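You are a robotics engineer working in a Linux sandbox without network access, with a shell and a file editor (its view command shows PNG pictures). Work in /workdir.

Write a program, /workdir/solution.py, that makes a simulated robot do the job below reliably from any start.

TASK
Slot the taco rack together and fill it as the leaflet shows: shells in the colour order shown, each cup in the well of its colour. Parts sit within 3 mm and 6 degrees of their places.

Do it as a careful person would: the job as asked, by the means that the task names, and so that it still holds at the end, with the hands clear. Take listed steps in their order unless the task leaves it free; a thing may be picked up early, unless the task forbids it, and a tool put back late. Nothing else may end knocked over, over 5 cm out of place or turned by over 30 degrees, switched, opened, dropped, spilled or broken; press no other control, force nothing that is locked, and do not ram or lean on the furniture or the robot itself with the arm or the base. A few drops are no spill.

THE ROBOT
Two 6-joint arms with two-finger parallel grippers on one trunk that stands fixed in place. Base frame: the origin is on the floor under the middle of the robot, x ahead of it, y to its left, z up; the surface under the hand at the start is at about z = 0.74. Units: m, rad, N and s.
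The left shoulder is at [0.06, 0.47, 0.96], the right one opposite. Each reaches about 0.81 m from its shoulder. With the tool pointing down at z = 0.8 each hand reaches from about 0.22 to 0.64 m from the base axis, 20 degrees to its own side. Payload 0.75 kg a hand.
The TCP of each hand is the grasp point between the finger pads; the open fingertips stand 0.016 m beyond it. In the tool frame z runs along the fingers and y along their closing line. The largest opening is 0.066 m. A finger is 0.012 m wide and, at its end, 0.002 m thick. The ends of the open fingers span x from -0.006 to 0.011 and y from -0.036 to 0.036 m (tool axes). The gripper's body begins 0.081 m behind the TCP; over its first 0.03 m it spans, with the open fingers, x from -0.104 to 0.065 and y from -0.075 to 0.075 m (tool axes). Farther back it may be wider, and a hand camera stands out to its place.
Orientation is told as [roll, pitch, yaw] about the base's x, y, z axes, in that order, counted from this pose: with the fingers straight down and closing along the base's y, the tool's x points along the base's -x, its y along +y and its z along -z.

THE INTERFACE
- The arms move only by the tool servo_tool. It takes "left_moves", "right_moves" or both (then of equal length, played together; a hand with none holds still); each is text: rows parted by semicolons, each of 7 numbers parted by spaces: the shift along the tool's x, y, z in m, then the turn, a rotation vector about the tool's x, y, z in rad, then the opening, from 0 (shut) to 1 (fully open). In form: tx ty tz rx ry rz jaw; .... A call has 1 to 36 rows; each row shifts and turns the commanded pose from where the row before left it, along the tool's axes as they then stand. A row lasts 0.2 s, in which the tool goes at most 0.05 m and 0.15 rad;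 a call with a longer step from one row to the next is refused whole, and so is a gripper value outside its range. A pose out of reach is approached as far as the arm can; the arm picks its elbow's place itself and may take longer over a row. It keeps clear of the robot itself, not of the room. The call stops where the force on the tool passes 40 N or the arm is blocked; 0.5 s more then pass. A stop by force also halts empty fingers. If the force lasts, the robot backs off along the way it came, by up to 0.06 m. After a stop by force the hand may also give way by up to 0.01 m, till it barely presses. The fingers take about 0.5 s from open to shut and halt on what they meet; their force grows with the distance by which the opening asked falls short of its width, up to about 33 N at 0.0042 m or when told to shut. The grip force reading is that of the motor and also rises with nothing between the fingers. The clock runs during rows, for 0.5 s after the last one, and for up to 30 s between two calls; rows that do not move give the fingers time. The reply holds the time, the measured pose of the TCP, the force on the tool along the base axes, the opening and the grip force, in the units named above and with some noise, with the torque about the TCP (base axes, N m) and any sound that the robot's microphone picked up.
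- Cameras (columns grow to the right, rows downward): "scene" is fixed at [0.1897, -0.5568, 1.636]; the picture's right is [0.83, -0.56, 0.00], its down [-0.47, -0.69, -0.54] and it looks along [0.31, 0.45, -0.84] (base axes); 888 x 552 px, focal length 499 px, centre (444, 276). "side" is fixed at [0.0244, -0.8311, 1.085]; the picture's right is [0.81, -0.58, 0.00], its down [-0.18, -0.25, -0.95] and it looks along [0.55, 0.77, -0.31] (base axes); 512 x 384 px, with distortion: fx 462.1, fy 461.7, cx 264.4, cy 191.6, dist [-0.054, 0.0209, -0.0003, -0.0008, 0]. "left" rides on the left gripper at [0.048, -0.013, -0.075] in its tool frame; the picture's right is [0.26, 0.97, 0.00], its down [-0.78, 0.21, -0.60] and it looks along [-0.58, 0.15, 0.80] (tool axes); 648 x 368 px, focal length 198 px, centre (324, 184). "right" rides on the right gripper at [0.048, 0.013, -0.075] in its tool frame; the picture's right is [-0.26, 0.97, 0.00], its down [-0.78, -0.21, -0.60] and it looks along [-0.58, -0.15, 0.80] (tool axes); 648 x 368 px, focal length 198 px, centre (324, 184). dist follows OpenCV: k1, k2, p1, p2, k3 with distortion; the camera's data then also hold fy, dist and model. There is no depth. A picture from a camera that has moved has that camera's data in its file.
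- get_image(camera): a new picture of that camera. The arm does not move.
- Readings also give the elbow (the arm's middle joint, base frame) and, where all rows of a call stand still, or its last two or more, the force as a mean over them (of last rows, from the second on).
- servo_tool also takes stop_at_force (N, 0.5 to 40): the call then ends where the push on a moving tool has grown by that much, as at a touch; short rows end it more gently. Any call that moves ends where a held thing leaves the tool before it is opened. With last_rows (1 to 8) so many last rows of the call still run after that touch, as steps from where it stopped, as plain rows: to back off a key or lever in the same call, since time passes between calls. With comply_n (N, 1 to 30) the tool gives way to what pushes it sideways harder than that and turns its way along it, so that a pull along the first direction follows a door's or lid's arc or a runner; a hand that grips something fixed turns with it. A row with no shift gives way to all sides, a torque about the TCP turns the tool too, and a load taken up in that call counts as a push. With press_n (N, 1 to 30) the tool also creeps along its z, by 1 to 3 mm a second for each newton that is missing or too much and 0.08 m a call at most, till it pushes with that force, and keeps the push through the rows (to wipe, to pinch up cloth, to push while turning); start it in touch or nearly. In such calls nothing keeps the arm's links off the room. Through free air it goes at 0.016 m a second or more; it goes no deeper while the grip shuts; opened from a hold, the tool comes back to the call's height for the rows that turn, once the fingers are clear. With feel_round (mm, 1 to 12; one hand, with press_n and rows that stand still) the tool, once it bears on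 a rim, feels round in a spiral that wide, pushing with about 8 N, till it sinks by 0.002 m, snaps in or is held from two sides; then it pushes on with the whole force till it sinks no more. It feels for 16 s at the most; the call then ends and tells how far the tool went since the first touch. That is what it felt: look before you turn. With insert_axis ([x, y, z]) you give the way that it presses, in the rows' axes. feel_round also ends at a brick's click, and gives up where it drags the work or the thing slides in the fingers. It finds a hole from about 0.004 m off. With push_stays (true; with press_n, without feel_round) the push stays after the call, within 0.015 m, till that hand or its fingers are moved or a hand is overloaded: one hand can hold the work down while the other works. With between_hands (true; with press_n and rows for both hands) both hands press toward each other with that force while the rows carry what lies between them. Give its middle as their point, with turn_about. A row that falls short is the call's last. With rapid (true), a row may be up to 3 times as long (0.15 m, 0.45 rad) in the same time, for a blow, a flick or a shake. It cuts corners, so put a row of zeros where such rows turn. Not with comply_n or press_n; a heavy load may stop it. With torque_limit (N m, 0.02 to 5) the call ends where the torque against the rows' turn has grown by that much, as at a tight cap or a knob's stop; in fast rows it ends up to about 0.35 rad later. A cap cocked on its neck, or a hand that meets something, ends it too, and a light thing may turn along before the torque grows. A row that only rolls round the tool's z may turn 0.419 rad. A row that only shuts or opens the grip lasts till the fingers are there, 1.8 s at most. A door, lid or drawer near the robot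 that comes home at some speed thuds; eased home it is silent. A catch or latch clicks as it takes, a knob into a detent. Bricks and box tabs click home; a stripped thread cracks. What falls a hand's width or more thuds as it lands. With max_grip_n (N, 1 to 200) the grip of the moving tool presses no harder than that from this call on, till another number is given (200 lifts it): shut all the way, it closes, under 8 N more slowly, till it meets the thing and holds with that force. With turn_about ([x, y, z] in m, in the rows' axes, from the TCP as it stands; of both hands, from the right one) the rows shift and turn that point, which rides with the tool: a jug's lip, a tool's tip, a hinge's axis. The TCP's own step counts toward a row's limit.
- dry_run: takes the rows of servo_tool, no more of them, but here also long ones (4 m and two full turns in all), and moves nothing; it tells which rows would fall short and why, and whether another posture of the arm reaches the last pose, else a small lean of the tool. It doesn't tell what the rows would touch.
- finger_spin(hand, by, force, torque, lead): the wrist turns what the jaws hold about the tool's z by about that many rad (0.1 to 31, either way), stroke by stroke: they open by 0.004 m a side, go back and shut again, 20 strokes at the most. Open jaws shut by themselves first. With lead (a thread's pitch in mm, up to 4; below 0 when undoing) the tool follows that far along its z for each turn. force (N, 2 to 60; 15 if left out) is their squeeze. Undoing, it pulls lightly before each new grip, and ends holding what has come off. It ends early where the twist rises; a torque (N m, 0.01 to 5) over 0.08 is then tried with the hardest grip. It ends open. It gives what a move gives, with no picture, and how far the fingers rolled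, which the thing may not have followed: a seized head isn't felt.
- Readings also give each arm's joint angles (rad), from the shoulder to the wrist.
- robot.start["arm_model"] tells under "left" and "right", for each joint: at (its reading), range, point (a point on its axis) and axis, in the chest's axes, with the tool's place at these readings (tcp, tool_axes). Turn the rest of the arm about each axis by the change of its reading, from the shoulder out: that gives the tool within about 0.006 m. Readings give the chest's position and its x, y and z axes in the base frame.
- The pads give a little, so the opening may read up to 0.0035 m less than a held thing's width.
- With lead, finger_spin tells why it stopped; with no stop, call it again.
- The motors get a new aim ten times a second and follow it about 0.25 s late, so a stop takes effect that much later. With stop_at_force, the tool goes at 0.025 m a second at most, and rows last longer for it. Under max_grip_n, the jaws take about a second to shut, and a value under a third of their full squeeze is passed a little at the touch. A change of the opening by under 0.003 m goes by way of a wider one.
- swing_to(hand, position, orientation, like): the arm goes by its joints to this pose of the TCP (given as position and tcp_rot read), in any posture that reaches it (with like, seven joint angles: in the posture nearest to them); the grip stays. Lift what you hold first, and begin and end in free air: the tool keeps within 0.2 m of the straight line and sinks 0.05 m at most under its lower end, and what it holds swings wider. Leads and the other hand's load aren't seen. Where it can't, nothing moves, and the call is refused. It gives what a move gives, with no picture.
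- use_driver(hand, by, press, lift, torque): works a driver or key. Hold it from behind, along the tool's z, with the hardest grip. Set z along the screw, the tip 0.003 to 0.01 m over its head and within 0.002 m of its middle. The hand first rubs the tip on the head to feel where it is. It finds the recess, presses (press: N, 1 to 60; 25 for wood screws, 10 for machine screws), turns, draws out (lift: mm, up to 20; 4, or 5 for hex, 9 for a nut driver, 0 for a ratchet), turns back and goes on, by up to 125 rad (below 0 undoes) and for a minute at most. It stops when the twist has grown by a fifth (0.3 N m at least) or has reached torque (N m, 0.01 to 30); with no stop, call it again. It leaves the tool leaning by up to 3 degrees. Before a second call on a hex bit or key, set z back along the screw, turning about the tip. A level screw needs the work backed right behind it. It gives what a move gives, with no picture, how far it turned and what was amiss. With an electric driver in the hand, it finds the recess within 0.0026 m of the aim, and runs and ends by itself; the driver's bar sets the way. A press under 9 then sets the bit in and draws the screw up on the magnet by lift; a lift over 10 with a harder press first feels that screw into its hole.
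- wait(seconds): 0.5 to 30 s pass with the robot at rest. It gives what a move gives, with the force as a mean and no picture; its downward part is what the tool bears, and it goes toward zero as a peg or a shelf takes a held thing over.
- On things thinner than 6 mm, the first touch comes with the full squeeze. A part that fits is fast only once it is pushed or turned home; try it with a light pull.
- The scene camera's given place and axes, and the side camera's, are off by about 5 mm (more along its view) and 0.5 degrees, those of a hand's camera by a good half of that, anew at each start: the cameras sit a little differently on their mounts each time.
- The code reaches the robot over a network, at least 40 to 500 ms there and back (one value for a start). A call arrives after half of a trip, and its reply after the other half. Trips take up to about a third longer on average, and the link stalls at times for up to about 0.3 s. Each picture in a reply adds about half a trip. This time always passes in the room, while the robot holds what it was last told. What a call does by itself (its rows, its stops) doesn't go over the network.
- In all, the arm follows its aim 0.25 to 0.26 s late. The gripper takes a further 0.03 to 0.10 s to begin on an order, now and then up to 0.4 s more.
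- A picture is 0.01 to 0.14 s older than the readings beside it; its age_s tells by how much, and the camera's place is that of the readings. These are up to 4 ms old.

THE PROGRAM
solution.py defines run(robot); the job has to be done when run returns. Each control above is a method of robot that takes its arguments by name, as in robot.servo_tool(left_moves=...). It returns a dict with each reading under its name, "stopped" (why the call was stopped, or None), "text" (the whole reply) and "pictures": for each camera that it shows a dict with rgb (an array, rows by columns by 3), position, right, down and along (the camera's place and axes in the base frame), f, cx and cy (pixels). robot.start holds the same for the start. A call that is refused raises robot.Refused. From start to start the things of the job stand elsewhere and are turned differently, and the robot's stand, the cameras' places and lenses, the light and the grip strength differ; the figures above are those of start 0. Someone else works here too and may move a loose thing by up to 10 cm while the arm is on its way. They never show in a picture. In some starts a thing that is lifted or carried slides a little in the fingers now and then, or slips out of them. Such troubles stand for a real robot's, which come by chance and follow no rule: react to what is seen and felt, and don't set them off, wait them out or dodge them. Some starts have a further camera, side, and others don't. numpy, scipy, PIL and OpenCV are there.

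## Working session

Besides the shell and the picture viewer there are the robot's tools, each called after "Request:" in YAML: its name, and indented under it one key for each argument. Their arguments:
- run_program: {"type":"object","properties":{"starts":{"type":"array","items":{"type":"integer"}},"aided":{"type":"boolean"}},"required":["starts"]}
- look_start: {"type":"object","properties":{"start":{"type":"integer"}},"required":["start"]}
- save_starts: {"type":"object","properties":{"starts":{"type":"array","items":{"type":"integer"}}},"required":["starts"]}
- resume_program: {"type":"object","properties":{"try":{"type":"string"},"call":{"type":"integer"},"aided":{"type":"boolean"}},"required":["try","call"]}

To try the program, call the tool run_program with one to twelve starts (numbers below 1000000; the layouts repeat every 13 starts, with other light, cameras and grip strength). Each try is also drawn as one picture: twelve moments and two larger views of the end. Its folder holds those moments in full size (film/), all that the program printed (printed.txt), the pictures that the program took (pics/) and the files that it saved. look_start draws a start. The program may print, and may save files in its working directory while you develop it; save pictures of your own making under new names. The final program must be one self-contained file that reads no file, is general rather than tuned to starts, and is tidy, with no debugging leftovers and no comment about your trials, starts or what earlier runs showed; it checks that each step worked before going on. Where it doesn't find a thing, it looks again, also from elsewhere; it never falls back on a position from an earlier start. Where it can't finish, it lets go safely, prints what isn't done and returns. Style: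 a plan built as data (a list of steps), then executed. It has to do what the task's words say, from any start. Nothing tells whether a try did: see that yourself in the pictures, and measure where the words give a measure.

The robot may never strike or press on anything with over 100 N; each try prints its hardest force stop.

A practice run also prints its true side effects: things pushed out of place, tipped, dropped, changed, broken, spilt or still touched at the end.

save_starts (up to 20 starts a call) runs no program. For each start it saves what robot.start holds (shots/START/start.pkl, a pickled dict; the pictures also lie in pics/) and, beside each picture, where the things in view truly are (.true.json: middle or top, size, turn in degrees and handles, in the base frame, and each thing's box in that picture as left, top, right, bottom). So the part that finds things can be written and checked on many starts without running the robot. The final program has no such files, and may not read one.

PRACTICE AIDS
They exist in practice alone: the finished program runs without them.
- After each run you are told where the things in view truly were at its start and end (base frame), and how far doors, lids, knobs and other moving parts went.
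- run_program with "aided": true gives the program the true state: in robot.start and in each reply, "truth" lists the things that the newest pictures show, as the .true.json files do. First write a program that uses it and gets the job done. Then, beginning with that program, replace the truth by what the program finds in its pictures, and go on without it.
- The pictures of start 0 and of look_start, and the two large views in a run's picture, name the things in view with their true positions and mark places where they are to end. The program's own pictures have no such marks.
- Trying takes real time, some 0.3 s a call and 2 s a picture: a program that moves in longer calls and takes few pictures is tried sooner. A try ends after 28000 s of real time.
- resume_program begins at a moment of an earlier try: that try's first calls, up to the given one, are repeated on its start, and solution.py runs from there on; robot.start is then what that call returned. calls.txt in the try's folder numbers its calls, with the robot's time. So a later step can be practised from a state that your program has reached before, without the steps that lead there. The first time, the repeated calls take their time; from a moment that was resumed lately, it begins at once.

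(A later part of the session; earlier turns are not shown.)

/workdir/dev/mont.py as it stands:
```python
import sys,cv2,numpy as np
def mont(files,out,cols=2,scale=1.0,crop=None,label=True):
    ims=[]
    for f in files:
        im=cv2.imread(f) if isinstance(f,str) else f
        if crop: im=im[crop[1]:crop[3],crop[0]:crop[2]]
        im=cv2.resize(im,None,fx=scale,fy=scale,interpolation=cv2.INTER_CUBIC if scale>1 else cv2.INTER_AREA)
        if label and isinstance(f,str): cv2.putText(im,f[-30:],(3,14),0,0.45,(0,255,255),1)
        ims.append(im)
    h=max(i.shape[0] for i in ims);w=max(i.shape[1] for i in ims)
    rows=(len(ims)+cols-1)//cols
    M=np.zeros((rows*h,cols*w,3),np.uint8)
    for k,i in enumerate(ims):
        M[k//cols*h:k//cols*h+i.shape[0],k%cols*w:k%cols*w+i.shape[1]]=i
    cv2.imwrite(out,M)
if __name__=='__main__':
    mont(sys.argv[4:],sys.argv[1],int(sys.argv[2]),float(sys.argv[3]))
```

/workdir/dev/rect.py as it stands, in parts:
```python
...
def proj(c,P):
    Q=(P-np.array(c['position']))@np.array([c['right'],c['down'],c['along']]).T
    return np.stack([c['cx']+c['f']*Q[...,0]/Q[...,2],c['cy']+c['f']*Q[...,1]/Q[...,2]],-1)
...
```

```bash
mkdir -p /workdir/dev/src; cd /workdir; cat > dev/src/a_geo.py <<'E'
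import itertools
from collections import namedtuple

import cv2
import numpy as np

# ---------------------------------------------------------------- geometry

X, Y, Z = np.eye(3)
MM = 1e-3
DEG = np.pi / 180


def turn(vector):
    """The rotation matrix of a rotation vector."""
    return cv2.Rodrigues(np.asarray(vector, float))[0]


def turn_of(rotation):
    """The rotation vector of a rotation matrix."""
    axis = (rotation - rotation.T)[[2, 0, 1], [1, 2, 0]] / 2
    sine, cosine = np.linalg.norm(axis), (np.trace(rotation) - 1) / 2
    if cosine < -0.9:
        return cv2.Rodrigues(rotation)[0].ravel()
    return axis * np.arctan2(sine, cosine) / max(sine, 1e-12)


def frame(position=(0, 0, 0), rotation=None):
    pose = np.eye(4)
    pose[:3, 3] = position
    if rotation is not None:
        pose[:3, :3] = rotation
    return pose


def flat(x, y, z, yaw):
    return frame((x, y, z), turn(Z * yaw))


def inverse(pose):
    return frame(-pose[:3, :3].T @ pose[:3, 3], pose[:3, :3].T)


def carry(pose, points):
    return np.asarray(points) @ pose[:3, :3].T + pose[:3, 3]


def nudged(pose, step):
    """The pose shifted by step[:3] and turned by step[3:] about its own origin, in world axes."""
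    return frame(pose[:3, 3] + step[:3], turn(step[3:]) @ pose[:3, :3])


def raised(pose, height):
    return frame(Z * height) @ pose


def gap(start, end):
    """The step that nudges start onto end."""
    return np.r_[end[:3, 3] - start[:3, 3], turn_of(end[:3, :3] @ start[:3, :3].T)]


def between(start, end, share):
    return nudged(start, gap(start, end) * share)


def yaw_of(pose):
    return np.arctan2(pose[1, 0], pose[0, 0])


def lean_of(pose):
    return np.arccos(np.clip(pose[2, 2], -1, 1))


def wrap(angle, period=2 * np.pi):
    return (angle + period / 2) % period - period / 2


def unit(vectors):
    return vectors / np.maximum(np.linalg.norm(vectors, axis=-1, keepdims=True), 1e-12)


def norm(vector):
    return float(np.linalg.norm(vector))


def freedom(body, pivot, sizes):
    """Steps of a body (as columns) that come of shifts and turns of given sizes in the pivot's frame."""
    axes = pivot[:3, :3]
    steps = np.zeros((6, 6))
    steps[:3, :3] = steps[3:, 3:] = axes
    steps[:3, 3:] = np.cross(axes.T, body[:3, 3] - pivot[:3, 3]).T
    return steps * np.asarray(sizes)
E
cat > dev/src/b_shape.py <<'E'


# ---------------------------------------------------------------- shapes

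class Shape:
    """A solid as polygons, with marks spaced along the edges that a camera can make out.

    A mark holds a point, the edge's direction, the normals of the faces on its two sides,
    the way out of its colour, and whether it shows even where it is no silhouette.
    """

    def __init__(self, faces, tone=None, lines=(), spacing=1.5 * MM, creases=True):
        faces = [np.asarray(face, float) for face in faces]
        normals = [unit(np.cross(face, np.roll(face, -1, 0)).sum(0)) for face in faces]
        self.corners = np.unique(np.vstack(faces).round(6), axis=0)
        self.triangles = np.array([face[[0, i, i + 1]] for face in faces for i in range(1, len(face) - 1)])
        self.fans = np.array([len(face) - 2 for face in faces])
        self.normals = np.array(normals)
        self.radius = np.linalg.norm(self.corners, axis=1).max()
        sides = {}
        for face, normal in zip(faces, normals):
            for a, b in zip(face, np.roll(face, -1, 0)):
                key = tuple(sorted((tuple(a.round(6)), tuple(b.round(6)))))
                sides.setdefault(key, []).append(normal)
        edges = [(a, b, n[0], n[1], unit(n[0] + n[1]), creases and n[0] @ n[1] < 0.5, tone, False)
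                 for (a, b), n in sides.items() if tone and len(n) == 2 and n[0] @ n[1] < 0.99999]
        edges += [(a, b, normal, normal, unit(np.cross(np.subtract(b, a), normal)), True, colour, True)
                  for a, b, normal, colour in lines]
        marks = []
        for a, b, *rest in edges:
            a, b = np.array(a), np.array(b)
            count = max(1, int(round(norm(b - a) / spacing)))
            marks += [(a + (b - a) * (i + 0.5) / count, (b - a) / count, *rest) for i in range(count)]
        columns = [np.array(column) for column in zip(*marks)] or [np.zeros((0, 3))] * 5 + [np.zeros(0, bool)] * 3
        self.point, self.along, self.left, self.right, self.out, self.crease, self.tone, self.painted = columns


def prism(outline, low, high, axes=(X, Y, Z)):
    """The faces of an anticlockwise outline drawn out along the third axis."""
    under, over = (np.c_[outline, np.full(len(outline), level)] @ np.array(axes) for level in (low, high))
    walls = [[under[i - 1], under[i], over[i], over[i - 1]] for i in range(len(outline))]
    return [under[::-1], over] + walls


def plate(half, tone):
    """A flat part on edge, from the right half of its outline in mm; its origin is mid-bottom."""
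    outline = np.vstack([half, np.array(half)[::-1] * [-1, 1]]) * MM
    return Shape(prism(outline, -PLATE / 2, PLATE / 2, (X, Z, -Y)), tone)


def skin(rings):
    """The faces that join rings of points, each anticlockwise seen from the next."""
    faces = [[a[i - 1], a[i], b[i], b[i - 1]] for a, b in zip(rings, rings[1:]) for i in range(len(a))]
    return faces + [rings[0][::-1], rings[-1]]


def circle(radius, centre=(0, 0), count=48):
    angles = np.arange(count) * 2 * np.pi / count
    return np.c_[np.cos(angles), np.sin(angles)] * radius + centre


def oblong(length, width, centre=(0, 0)):
    return np.array([(1, -1), (1, 1), (-1, 1), (-1, -1)]) * (length / 2, width / 2) + centre


def at_height(outline, height):
    return np.c_[outline, np.full(len(outline), height)]


def drawn(outline, height, tone):
    """The lines round a level patch of one colour."""
    points = at_height(outline, height)
    return [(a, b, Z, tone) for a, b in zip(points, np.roll(points, -1, 0))]


def hidden(eye, points, bodies, slack=1.2 * MM):
    """Which points lie behind one of the bodies, given as (shape, pose), seen from the eye."""
    rays = points - eye
    lengths = np.linalg.norm(rays, axis=1)
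    rays = rays / lengths[:, None]
    covered = np.zeros(len(points), bool)
    for shape, pose in bodies:
        centre = pose[:3, 3] - eye
        near = np.flatnonzero(~covered & (centre @ centre - (rays @ centre) ** 2 < shape.radius ** 2))
        local_eye = carry(inverse(pose), eye)
        firsts = np.cumsum(shape.fans) - shape.fans
        depths = ((shape.triangles[firsts, 0] - local_eye) * shape.normals).sum(1)
        front = depths < 0
        if not len(near) or not front.any():
            continue
        local = rays[near] @ pose[:3, :3]
        corners = shape.triangles[np.repeat(front, shape.fans)] - local_eye
        signs = [local @ np.cross(corners[:, i - 1], corners[:, i]).T > 0 for i in range(3)]
        inside = ((signs[0] == signs[1]) & (signs[1] == signs[2])).astype(np.uint8)
        inside = np.add.reduceat(inside, np.cumsum(shape.fans[front]) - shape.fans[front], axis=1) % 2 == 1
        slopes = np.minimum(local @ shape.normals[front].T, -1e-9)
        covered[near] = (inside & (depths[front] / slopes < lengths[near, None] - slack)).any(1)
    return covered
E
cat > dev/src/c_kit.py <<'E'


# ---------------------------------------------------------------- the kit, measured in m or mm

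TABLE = 0.74
PLATE = 5 * MM
BOARD_SIZE = (0.340, 0.146, 0.018)
BOARD_TOP = BOARD_SIZE[2]
SLOTS = (-0.149, 0.077)
SLOT_SIZE = (6 * MM, 0.102)
WELLS = {'red': (0.1285, 0.035), 'green': (0.1285, -0.035)}
WELL_RADIUS = 0.024
RING_RADIUS = 0.0305


def make_board():
    length, width, _ = BOARD_SIZE
    bend = 0.010
    quarters = circle(bend, count=16)
    outline = np.vstack([np.roll(quarters, 4 - 4 * i, 0)[:5] + corner
                         for i, corner in enumerate(oblong(length - 2 * bend, width - 2 * bend))])
    lines = []
    for x in SLOTS:
        lines += drawn(oblong(*SLOT_SIZE, (x, 0)), BOARD_TOP, 'dark')
    for colour, centre in WELLS.items():
        lines += drawn(circle(RING_RADIUS, centre), BOARD_TOP, colour)
    return Shape(prism(outline, 0, BOARD_TOP), 'wood', lines, creases=False)


def make_cup(tone):
    profile = [(22, 0), (28, 36), (28, 40)]
    return Shape(skin([at_height(circle(r * MM), z * MM) for r, z in profile]), tone)


def make_shell(tone):
    rings = []
    for angle in np.linspace(0, np.pi, 25):
        x, z = -68 * np.cos(angle), 10 + 51 * np.sin(angle)
        y = 11 + 7 * np.sin(angle)
        rings.append(np.array([(x, -8, 0), (x, 8, 0), (x, y, z), (x, y - 3, z), (x, 6, 3), (x, -6, 3),
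                               (x, 3 - y, z), (x, -y, z)]) * MM)
    return Shape(skin(rings), tone, creases=False)


BOARD = make_board()
FOOT = plate([(50, 0), (50, 38), (46, 42), (33.75, 42), (33.75, 24), (27.25, 24), (27.25, 42)], 'orange')
RAIL = plate([(109.5, 0), (109.5, 14), (116.5, 14), (116.5, 0), (127, 0), (127, 40), (123, 44), (92, 44), (87, 14),
              (63, 14), (58, 44), (42, 44), (37, 14), (13, 14), (8, 44)], 'teal')
HOLDER = Shape(prism(oblong(0.080, 0.137), 0, 0.022))


def make_finger(side):
    """A finger, a little oversize, with its inner face in the plane y = 0."""
    sections = [(18, -7, 9, 3), (-38, -14, 21, 25), (-44, -15, 29, 27), (-60, -18, 33, 28), (-72, -18, 28, 45)]
    rings = [np.array([(back, -1, z), (back, thick, z), (front, thick, z), (front, -1, z)]) * [1, side, 1] * MM
             for z, back, front, thick in sections]
    return Shape(skin([ring[::side] for ring in rings]))


FINGERS = {side: make_finger(side) for side in (1, -1)}
E
cat > dev/src/d_vision.py <<'E'


# ---------------------------------------------------------------- pictures

TABLE_COLOUR = np.array([1.2, 1.0, 0.69])
# hue, its tolerance in degrees, and the saturations at which a tone begins and is certain
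TONES = {'red': (0, 14, 0.15, 0.3), 'green': (115, 50, 0.1, 0.25), 'teal': (180, 30, 0.15, 0.3),
         'purple': (268, 45, 0.1, 0.22), 'yellow': (42, 10, 0.55, 0.68), 'orange': (17, 10, 0.6, 0.72),
         'wood': (21, 9, 0.1, 0.2)}


def ramp(value, low, high):
    return np.clip((value - low) / (high - low), 0, 1)


def lookup(image, pixels):
    """The image's values at pixel positions of any array shape."""
    grid = (pixels - 0.5).astype(np.float32).reshape(len(pixels), -1, 2)
    values = cv2.remap(image, grid, None, cv2.INTER_LINEAR, borderMode=cv2.BORDER_REPLICATE)
    return values.reshape(pixels.shape[:-1] + image.shape[2:])


def camera_pose(data):
    axes = np.array([data['right'], data['down'], data['along']]).T
    u, _, v = np.linalg.svd(axes)
    return frame(data['position'], u @ v)


class Picture:
    """One camera picture, white-balanced, with the camera's pose and what may hide things in it."""

    def __init__(self, data, pose, gain=(1, 1, 1), blockers=()):
        rgb = np.asarray(data['rgb'])
        self.f, self.centre = data['f'], np.array([data['cx'], data['cy']])
        if 'dist' in data:
            lens = [np.array([[self.f, 0, data['cx']], [0, fy, data['cy']], [0, 0, 1]])
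                    for fy in (data.get('fy', self.f), self.f)]
            rgb = cv2.undistort(rgb, lens[0], np.asarray(data['dist'], float), None, lens[1])
        self.pose, self.blockers = pose, list(blockers)
        self.size = np.array(rgb.shape[1::-1])
        self.rgb = rgb.astype(np.float32) * np.float32(gain) / 255
        self.maps = {}

    def project(self, points):
        local = carry(inverse(self.pose), points)
        return self.centre + self.f * local[..., :2] / np.maximum(local[..., 2:], 0.01)

    def rays(self, pixels):
        return unit(np.c_[(pixels - self.centre) / self.f, np.ones(len(pixels))]) @ self.pose[:3, :3].T

    def on_level(self, pixels, height):
        rays, eye = self.rays(np.atleast_2d(pixels)), self.pose[:3, 3]
        return eye + rays * (height - eye[2]) / np.minimum(rays[:, 2:], -1e-3)

    def shows(self, points, others=(), margin=4):
        pixels = self.project(points)
        inside = ((pixels > margin) & (pixels < self.size - margin)).all(1)
        inside &= (points - self.pose[:3, 3]) @ self.pose[:3, 2] > 0.02
        inside[inside] = ~hidden(self.pose[:3, 3], points[inside], self.blockers + list(others))
        return inside

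    def table_gain(self):
        """The white balance that gives the table top its known colour."""
        spots = np.array([(x, y, TABLE) for x in np.arange(0.22, 0.62, 0.01) for y in np.arange(-0.5, 0.45, 0.01)])
        colours = lookup(self.rgb, self.project(spots[self.shows(spots)]))
        colours = colours[(colours[:, 0] > 1.2 * colours[:, 2]) & (colours[:, 1] > 0.2) & (colours.max(1) < 0.97)]
        if len(colours) < 50:
            return np.ones(3)
        return TABLE_COLOUR / np.median(colours / colours[:, 1:2], 0)

    def tone(self, name, blur=0):
        """How much each pixel is of the named colour, from 0 to 1."""
        if (name, blur) not in self.maps:
            self.maps[name, blur] = cv2.GaussianBlur(self.tone(name), (0, 0), blur) if blur else self.classify(name)
        return self.maps[name, blur]

    def classify(self, name):
        if 'hsv' not in self.maps:
            self.maps['hsv'] = cv2.split(cv2.cvtColor(cv2.GaussianBlur(self.rgb, (0, 0), 0.7), cv2.COLOR_RGB2HSV))
        hue, saturation, value = self.maps['hsv']
        if name == 'dark':
            around = cv2.morphologyEx(value, cv2.MORPH_CLOSE, np.ones((17, 17)))
            return ramp(1 - value / (around + 0.01), 0.15, 0.45)
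        middle, tolerance, faint, full = TONES[name]
        return (ramp(abs(wrap(hue - middle, 360)), 1.3 * tolerance, 0.7 * tolerance)
                * ramp(saturation, faint, full) * ramp(saturation * value, 0.02, 0.045)).astype(np.float32)


# ---------------------------------------------------------------- fitting shapes to pictures

Marks = namedtuple('Marks', 'point along out tone outline')
Fit = namedtuple('Fit', 'pose support count spread')


def visible_marks(picture, parts, pose, others=(), pitch=3.0):
    """The marks of a rigid group of parts, (shape, place in the group), that the picture should show."""
    bodies = [(shape, pose @ place) for shape, place in parts]
    found = []
    for (shape, place), (_, body) in zip(parts, bodies):
        sight = carry(inverse(body), picture.pose[:3, 3]) - shape.point
        left, right = (sight * shape.left).sum(1) > 0, (sight * shape.right).sum(1) > 0
        index = np.flatnonzero((left != right) | (left & shape.crease))
        points = carry(body, shape.point[index])
        lengths = np.linalg.norm(picture.project(carry(body, shape.point[index] + shape.along[index]))
                                 - picture.project(points), axis=1)
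        keep = np.diff(np.floor(np.cumsum(np.minimum(lengths / pitch, 1))), prepend=0) > 0
        keep[keep] = picture.shows(points[keep], bodies + list(others))
        index = index[keep]
        found.append((carry(place, shape.point[index]), unit(shape.along[index]) @ place[:3, :3].T,
                      shape.out[index] @ place[:3, :3].T, shape.tone[index],
                      (left != right)[index] | shape.painted[index]))
    return Marks(*(np.concatenate(column) for column in zip(*found)))


def cast(picture, marks, pose):
    """Where the marks fall in the picture, and their outward normals there."""
    pixels = picture.project(carry(pose, marks.point))
    along = unit(picture.project(carry(pose, marks.point + 0.2 * MM * marks.along)) - pixels)
    normals = along[:, ::-1] * [1, -1]
    out = picture.project(carry(pose, marks.point + 0.2 * MM * marks.out)) - pixels
    return pixels, normals * np.where((normals * out).sum(1, keepdims=True) < 0, -1, 1)


def contrast(picture, marks, pixels, normals, reach):
    """How much more each outline mark has its colour just inside than just outside; pixels may hold many guesses."""
    scores = np.zeros(pixels.shape[:-1])
    for name in set(marks.tone[marks.outline]):
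        chosen = marks.outline & (marks.tone == name)
        image, at, step = picture.tone(name, reach * 0.6), pixels[..., chosen, :], normals[chosen] * reach
        inner, outer = lookup(image, at - step), lookup(image, at + step)
        scores[..., chosen] = inner - outer if name != 'dark' else lookup(image, at) - lookup(image, at + 3 * step)
    return scores * ((pixels > 0) & (pixels < picture.size)).all(-1)


def search(picture, parts, pose, slack, others=(), rng=None):
    """A rough fit by colour: guesses drawn within the slack close in on the best outline."""
    rng = rng or np.random.default_rng(0)
    mean, spread = np.zeros(slack.shape[1]), np.eye(slack.shape[1])
    for reach in (6, 5, 4, 3, 2, 2, 1.5, 1.5):
        here = nudged(pose, slack @ mean)
        marks = visible_marks(picture, parts, here, others, pitch=6.0)
        if marks.outline.sum() < 5:
            return here
        guesses = mean + rng.standard_normal((500, len(mean))) @ spread.T
        steps = guesses @ slack.T
        offsets = marks.point @ pose[:3, :3].T
        angles = np.linalg.norm(steps[:, 3:], axis=1)[:, None, None] + 1e-9
        axes = steps[:, None, 3:] / angles
        swing = np.cross(axes, offsets)
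        points = offsets + np.sin(angles) * swing + (1 - np.cos(angles)) * np.cross(axes, swing)
        pixels = picture.project(points + pose[:3, 3] + steps[:, None, :3])
        scores = contrast(picture, marks, pixels, cast(picture, marks, here)[1], reach).sum(1) / marks.outline.sum()
        best = guesses[np.argsort(0.004 * (guesses ** 2).sum(1) - scores)[:25]]
        mean = best[:10].mean(0)
        spread = np.linalg.cholesky(np.cov(best.T) * 1.2 + 0.15 * spread @ spread.T)
    return nudged(pose, slack @ mean)


def edge_offsets(picture, marks, pixels, normals, reach):
    """How far along its normal each mark's edge lies in the picture, and how clear it is."""
    offsets = np.arange(-reach - 2, reach + 2.1, 0.5)
    line = pixels[:, None] + normals[:, None] * offsets[:, None]
    across = normals[:, None, ::-1] * [1, -1]
    colour = sum(lookup(picture.rgb, line + across * k) for k in (-1, 0, 1)) / 3
    slope = colour[:, 2:] - colour[:, :-2]
    grey = slope.mean(2)
    strength = np.sqrt(grey ** 2 + 3 * ((slope - grey[..., None]) ** 2).sum(2))
    strength /= colour.mean((1, 2))[:, None] + 0.1
    favour = np.ones_like(strength)
    for name in set(marks.tone[marks.outline]):
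        chosen = marks.outline & (marks.tone == name)
        tone = lookup(picture.tone(name), line[chosen])
        drop = np.pad(tone[:, :-6] - tone[:, 6:], ((0, 0), (2, 2)), 'edge')
        favour[chosen] = (0.3 + ramp(drop, -0.1, 0.6)) * ((grey[chosen] > 0) if name == 'dark' else drop > -0.2)
    peaks = (strength[:, 1:-1] >= strength[:, :-2]) & (strength[:, 1:-1] > strength[:, 2:])
    score = (np.sqrt(strength) * favour)[:, 1:-1] * peaks * np.exp(-0.5 * (offsets[2:-2] / reach) ** 2)
    rows, best = np.arange(len(pixels)), score.argmax(1) + 1
    before, peak, after = (strength[rows, best + k] for k in (-1, 0, 1))
    shift = np.clip(0.25 * (before - after) / np.minimum(before - 2 * peak + after, -1e-6), -0.3, 0.3)
    return offsets[best + 1] + shift, ramp(peak, 0.015, 0.08) * np.minimum(favour[rows, best], 1) * peaks[rows, best - 1]


def edge_terms(picture, marks, pose, reach):
    """For each mark: how a step of the pose moves it across its edge, its offset from it, and its weight."""
    pixels, normals = cast(picture, marks, pose)
    offsets, weights = edge_offsets(picture, marks, pixels, normals, reach)
    points = carry(pose, marks.point)
    depths = (points - picture.pose[:3, 3]) @ picture.pose[:3, 2]
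    pull = np.c_[normals * picture.f, -(normals * (pixels - picture.centre)).sum(1)] / depths[:, None]
    pull = pull @ picture.pose[:3, :3].T
    return np.c_[pull, np.cross(points - pose[:3, 3], pull)], offsets, weights * np.where(marks.outline, 1, 0.3)


def refine(picture, parts, prior, slack, start=None, others=(), reaches=(5, 4, 3, 2, 2, 1.5)):
    """A fine fit to the picture's edges; the prior pose may be off by the columns of slack."""
    pose = prior if start is None else start
    u, sizes, _ = np.linalg.svd(slack, full_matrices=False)
    stiffness = u @ np.diag(1 / (sizes ** 2 + 1e-10)) @ u.T + 1e10 * (np.eye(6) - u @ u.T)
    for reach in reaches:
        marks = visible_marks(picture, parts, pose, others)
        if len(marks.point) < 8:
            return Fit(pose, 0.0, 0, slack @ slack.T)
        slopes, offsets, weights = edge_terms(picture, marks, pose, reach)
        step, scale = np.zeros(6), max(0.5, reach / 3)
        for _ in range(4):
            trust = weights / (1 + ((offsets - slopes @ step) / scale) ** 2) ** 2
            normal = (slopes.T * trust) @ slopes + stiffness
            step = np.linalg.solve(normal, slopes.T @ (trust * offsets) + stiffness @ gap(pose, prior))
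        pose = nudged(pose, step)
    agrees = ((abs(offsets - slopes @ step) < 1.0) & (weights > 0.2))[marks.outline]
    return Fit(pose, float(agrees.mean()) if len(agrees) else 0.0, int(agrees.sum()), np.linalg.inv(normal))
E
cat > dev/lib.py <<'E'
import glob,pickle,sys,time,json
sys.path.insert(0,'/workdir/dev')
for _f in sorted(glob.glob('/workdir/dev/src/*.py')): exec(compile(open(_f).read(),_f,'exec'))
from mont import mont
np.set_printoptions(linewidth=220,suppress=True,precision=2)
from scipy.spatial.transform import Rotation as Rot
def rpy(a): return Rot.from_euler('xyz',a).as_matrix()@np.diag([-1.,1,-1])
def overlay(pic,groups,k=2,crop=None,others=()):
    im=(np.clip(pic.rgb[...,::-1],0,1)**0.8*255).astype(np.uint8)
    im=cv2.resize(im,None,fx=k,fy=k,interpolation=cv2.INTER_CUBIC)
    for parts,pose,col in groups:
        m=visible_marks(pic,parts,pose,others)
        if len(m.point)==0: continue
        px,n=cast(pic,m,pose)
        for p,o in zip(px,m.outline): cv2.circle(im,(int((p[0]*k-.5)*16),int((p[1]*k-.5)*16)),12 if o else 8,col if o else (255,255,0),-1,cv2.LINE_AA,4)
    if crop is not None: im=im[int(crop[1]*k):int(crop[3]*k),int(crop[0]*k):int(crop[2]*k)]
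    return im
def mount_of(start,h):
    m=start['arm_model'][h]; u,_,v=np.linalg.svd(np.array(m['tool_axes']).T)
    return inverse(frame(start[h+'_position'],u@v))@camera_pose(start['pictures'][h])
def fingers(tool,w): return [(FINGERS[s],tool@frame((0,s*w/2,0))) for s in(1,-1)]
def tpose(t):
    n=t['name']; y=t['yaw']*DEG+(np.pi/2 if n in('cross foot','taco shell','slotted holder') else 0)
    return flat(t['centre'][0],t['centre'][1],t['foot_top_z'][0],y)
I4=np.eye(4)
E
cat > dev/t1.py <<'E'
exec(open('/workdir/dev/lib.py').read())
for s in range(0,33):
    d=pickle.load(open(f'shots/{s}/start.pkl','rb'))
    if s<3: print(s,mount_of(d,'left')[:3].T.ravel()*1e3,mount_of(d,'right')[:3].T.ravel()*1e3)
    if any('dist' in d['pictures'][c] for c in('scene','left','right')) or 'side' not in d['pictures']: print(s,{c:'dist' in p for c,p in d['pictures'].items()})
ims=[];D=[]
for s in (7,20,19,5):
    L=pickle.load(open(f'runs/005_start{s}/log.pkl','rb')); st=L[0]['r']
    B=tpose([t for t in st['truth'] if t['name']=='taco board'][0])
    for h in('left','right'):
        Mn=mount_of(st,h); P=st['pictures'][h]; c=camera_pose(P)
        g=Picture(P,c,blockers=fingers(c@inverse(Mn),0.066)).table_gain(); print(s,h,g)
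        for e in L:
            if e.get('cam')!=h or e['tag']!='view': continue
            P=e['r']['pictures'][h]; c=camera_pose(P); tool=c@inverse(Mn)
            pic=Picture(P,c,g,fingers(tool,0.066)); t=time.time()
            sl=freedom(B,tool,[.007]*3+[3*DEG]*3)
            a=search(pic,[(BOARD,I4)],B,sl); f=refine(pic,[(BOARD,I4)],B,sl,a)
            true=B@inverse(f.pose)@tool; d=gap(tool,true)
            print('  p',tool[:3,3],'err mm',d[:3]*1e3,'deg',d[3:]/DEG,'tool-frame',tool[:3,:3].T@d[3:]/DEG,'sup %.2f %d'%(f.support,f.count),'%.2fs'%(time.time()-t)) if s in(7,19) else 0
            D.append((s,h,tool,f,B))
            ims.append(overlay(pic,[([(BOARD,I4)],B,(0,0,255)),([(BOARD,I4)],f.pose,(0,255,0))],1))
pickle.dump([(s,h,t,tuple(f),B) for s,h,t,f,B in D],open('dev/fits.pkl','wb'))
mont(ims[::8],'dev/v/a.png',3,0.9)
E
python3 dev/t1.py
```

```text
0 [ 256.23  966.62   -0.69 -775.56  205.16 -597.01 -576.93  153.5   802.24   47.52  -12.46  -74.31] [-256.17  966.63   -0.79 -775.57 -206.03 -596.69 -576.94 -152.24  802.47   49.21   12.89  -74.55]
1 [ 256.1   966.65    0.57 -775.63  205.84 -596.68 -576.9   152.37  802.48   48.56  -13.03  -74.04] [-255.71  966.75    0.48 -775.66 -204.87 -596.97 -577.03 -153.03  802.26   48.27   12.64  -73.31]
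2 [ 254.95  966.95   -0.71 -776.71  204.35 -595.79 -575.96  152.45  803.14   47.67  -13.13  -74.41] [-257.5   966.28    0.05 -776.03 -206.77 -595.84 -575.74 -153.47  803.1    48.91   13.77  -74.39]
7 left [1.   1.   0.94]
  p [0.41 0.06 0.93] err mm [2.53 6.06 1.92] deg [-0.15  2.24 -5.  ] tool-frame [2.37 1.16 4.81] sup 0.97 331 0.30s
  p [0.33 0.05 0.9 ] err mm [ 4.17  7.06 -0.24] deg [ 1.24  2.22 -4.35] tool-frame [-0.48  3.    4.02] sup 1.00 395 0.27s
  p [0.29 0.05 0.88] err mm [4.3  7.21 0.55] deg [ 1.33  2.09 -4.25] tool-frame [0.55 2.95 3.9 ] sup 1.00 259 0.20s
  p [0.28 0.13 0.92] err mm [4.99 9.06 2.4 ] deg [ 1.31  3.62 -4.06] tool-frame [-0.14  3.38  4.46] sup 0.98 294 0.22s
  p [0.3  0.08 0.86] err mm [3.29 6.87 1.16] deg [ 0.37  2.74 -4.26] tool-frame [-0.    2.94  4.14] sup 0.99 388 0.27s
  p [0.42 0.11 0.89] err mm [1.78 5.72 1.85] deg [-0.26  3.06 -4.48] tool-frame [ 2.58 -0.4   4.76] sup 1.00 367 0.25s
  p [0.35 0.13 0.88] err mm [ 2.75  7.74 -0.04] deg [ 1.41  3.38 -3.63] tool-frame [1.35 2.51 4.3 ] sup 1.00 274 0.20s
  p [0.46 0.13 0.87] err mm [ 2.32  6.09 -2.05] deg [ 1.69  1.95 -3.67] tool-frame [2.22 1.12 3.74] sup 1.00 310 0.22s
  p [0.5  0.14 0.89] err mm [1.33 4.12 1.51] deg [-0.81  1.75 -4.85] tool-frame [ 2.34 -0.98  4.57] sup 1.00 228 0.18s
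  p [0.45 0.08 0.87] err mm [2.07 5.76 0.77] deg [ 0.19  2.66 -4.63] tool-frame [ 2.64 -0.1   4.64] sup 1.00 338 0.24s
  p [0.24 0.12 0.88] err mm [ 5.82  9.58 -2.23] deg [ 2.21  1.65 -3.64] tool-frame [-0.79  2.63  3.64] sup 0.99 233 0.19s
  p [0.51 0.14 0.9 ] err mm [ 1.47  5.42 -0.89] deg [ 1.27  2.72 -3.96] tool-frame [ 2.6  -0.24  4.22] sup 1.00 240 0.19s
7 right [1.   1.   0.95]
  p [ 0.4  -0.08  0.86] err mm [ 2.16 -1.57 -2.08] deg [ 0.64  1.89 -4.22] tool-frame [-1.65  0.79  4.3 ] sup 0.85 331 0.28s
  p [ 0.24 -0.03  0.86] err mm [ 3.17 -5.24 -1.26] deg [ 0.03  1.72 -4.37] tool-frame [0.45 2.07 4.19] sup 0.99 331 0.23s
  p [ 0.34 -0.08  0.88] err mm [ 4.93 -9.45 -1.95] deg [ 1.99  2.77 -3.93] tool-frame [-3.44 -0.65  3.85] sup 0.68 152 0.18s
  p [ 0.31 -0.04  0.92] err mm [ 3.12 -2.36 -0.91] deg [-0.02  2.77 -3.99] tool-frame [0.28 1.95 4.44] sup 0.99 341 0.25s
  p [ 0.31 -0.08  0.87] err mm [ 3.18 -3.64  1.04] deg [-0.31  2.18 -4.29] tool-frame [-0.6   2.38  4.15] sup 0.86 350 0.28s
  p [ 0.34 -0.09  0.9 ] err mm [ 1.73 -0.99 -0.8 ] deg [ 0.09  2.09 -4.06] tool-frame [-1.46  1.29  4.12] sup 0.86 316 0.26s
  p [ 0.2  -0.05  0.87] err mm [ 1.38 -5.47  0.52] deg [-0.51  1.4  -4.05] tool-frame [0.39 2.33 3.61] sup 1.00 162 0.16s
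  p [ 0.47 -0.08  0.9 ] err mm [-1.16 -0.29 -2.42] deg [ 1.03  1.65 -3.71] tool-frame [-1.42 -1.28  3.72] sup 1.00 277 0.21s
  p [ 0.22 -0.05  0.85] err mm [ 2.   -2.15 -0.53] deg [-0.61  2.11 -4.13] tool-frame [-0.54  1.84  4.26] sup 0.85 267 0.24s
  p [ 0.43 -0.02  0.93] err mm [ 0.38 -1.09 -2.17] deg [ 1.08  1.88 -3.77] tool-frame [-1.63 -0.32  4.03] sup 0.95 357 0.27s
  p [ 0.27 -0.04  0.87] err mm [ 1.76 -3.78 -0.62] deg [-0.28  2.25 -3.96] tool-frame [-0.21  2.09  4.05] sup 0.99 321 0.23s
  p [ 0.5  -0.06  0.89] err mm [ 0.23 -0.35 -2.41] deg [ 1.39  2.14 -3.69] tool-frame [-1.42 -1.16  4.1 ] sup 0.99 343 0.23s
20 left [0.97 1.   0.99]
20 right [0.98 1.   0.97]
19 left [0.95 1.   0.97]
  p [0.5  0.03 0.92] err mm [-1.18  0.41 -0.17] deg [-0.13 -1.23 -1.52] tool-frame [-0.48 -0.54  1.82] sup 1.00 246 0.20s
  p [0.45 0.05 0.91] err mm [-1.07 -1.39  0.71] deg [-0.25 -0.58 -1.71] tool-frame [-0.02 -0.38  1.78] sup 0.99 309 0.22s
  p [0.44 0.09 0.87] err mm [-0.77  0.19 -0.24] deg [-0.37 -0.78 -1.63] tool-frame [-0.53 -0.37  1.73] sup 0.95 380 0.27s
  p [0.45 0.17 0.92] err mm [-0.16 -0.14  1.12] deg [-0.34 -0.22 -1.92] tool-frame [ 0.01 -0.62  1.87] sup 0.97 179 0.16s
  p [0.5  0.17 0.86] err mm [0.45 0.65 0.09] deg [-0.42 -0.62 -1.8 ] tool-frame [-0.67 -0.5   1.76] sup 0.99 307 0.23s
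  p [ 0.39 -0.06  0.88] err mm [-3.74 -0.88 -0.69] deg [-0.28 -1.06 -1.64] tool-frame [ 0.18 -0.51  1.89] sup 1.00 342 0.24s
  p [0.42 0.07 0.88] err mm [-2.26 -0.83 -0.56] deg [-0.26 -0.38 -1.79] tool-frame [-0.14 -0.77  1.68] sup 1.00 204 0.16s
  p [ 0.47 -0.    0.86] err mm [-2.9  -2.8  -0.71] deg [ 0.11 -0.71 -1.96] tool-frame [ 0.72 -0.3   1.94] sup 1.00 390 0.27s
  p [ 0.49 -0.01  0.87] err mm [-2.66 -1.08 -0.94] deg [ 0.03 -1.06 -1.61] tool-frame [ 0.19 -0.74  1.77] sup 1.00 490 0.33s
  p [ 0.49 -0.02  0.87] err mm [-2.41 -2.72  0.55] deg [-0.13 -1.28 -1.54] tool-frame [ 0.58 -0.3   1.89] sup 0.98 374 0.26s
  p [0.44 0.2  0.88] err mm [-0.29  1.3   0.05] deg [-0.22 -1.18 -1.58] tool-frame [-0.64 -0.61  1.78] sup 0.96 242 0.17s
  p [ 0.49 -0.03  0.9 ] err mm [-4.81 -1.55 -0.1 ] deg [-0.22 -0.96 -1.04] tool-frame [ 0.61 -0.54  1.17] sup 0.91 440 0.27s
19 right [1.07 1.   0.9 ]
  p [ 0.39 -0.22  0.87] err mm [ 4.24  4.99 -3.48] deg [-0.99 -0.91  6.68] tool-frame [ 0.78 -0.46 -6.76] sup 0.96 268 0.16s
  p [0.43 0.05 0.87] err mm [ 1.05 -0.72 -4.26] deg [-2.43 -2.64  5.86] tool-frame [-0.63 -0.91 -6.78] sup 1.00 300 0.17s
  p [ 0.47 -0.06  0.88] err mm [ 3.91  6.37 -3.96] deg [-1.09 -0.53  6.36] tool-frame [ 0.95 -0.15 -6.4 ] sup 0.98 433 0.22s
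  p [ 0.45 -0.01  0.92] err mm [ 2.05 -0.79 -4.49] deg [-1.3  -2.22  6.21] tool-frame [-0.09 -1.29 -6.59] sup 0.99 344 0.24s
  p [ 0.48 -0.03  0.87] err mm [ 4.65  0.99 -3.52] deg [-1.51 -1.68  6.32] tool-frame [ 0.49 -1.03 -6.61] sup 0.99 520 0.34s
  p [ 0.46 -0.1   0.9 ] err mm [ 4.11  3.48 -5.04] deg [ 0.02 -1.35  6.42] tool-frame [ 0.86 -0.57 -6.48] sup 1.00 344 0.22s
  p [0.41 0.05 0.88] err mm [-0.15 -0.58 -5.88] deg [-1.07 -3.02  6.15] tool-frame [-0.47 -1.11 -6.83] sup 0.98 309 0.22s
  p [ 0.48 -0.19  0.89] err mm [ 0.81  7.38 -4.75] deg [-0.33  0.02  6.49] tool-frame [ 0.33  0.47 -6.47] sup 0.99 323 0.24s
  p [0.44 0.07 0.86] err mm [ 0.53  0.52 -6.07] deg [-1.47 -3.84  5.66] tool-frame [-0.45 -0.95 -6.91] sup 1.00 278 0.19s
  p [ 0.45 -0.13  0.92] err mm [ 4.82  4.21 -3.25] deg [-1.24 -0.68  6.44] tool-frame [ 0.87 -0.52 -6.52] sup 1.00 321 0.20s
  p [0.47 0.05 0.88] err mm [-2.21  0.83 -6.4 ] deg [-1.99 -3.87  5.51] tool-frame [-0.78 -0.79 -6.94] sup 0.98 440 0.28s
  p [ 0.46 -0.25  0.88] err mm [ 4.14  5.26 -2.57] deg [-1.48 -0.36  6.5 ] tool-frame [ 0.83 -0.24 -6.62] sup 0.99 249 0.17s
5 left [1.09 1.   0.9 ]
5 right [1.01 1.   0.96]
```

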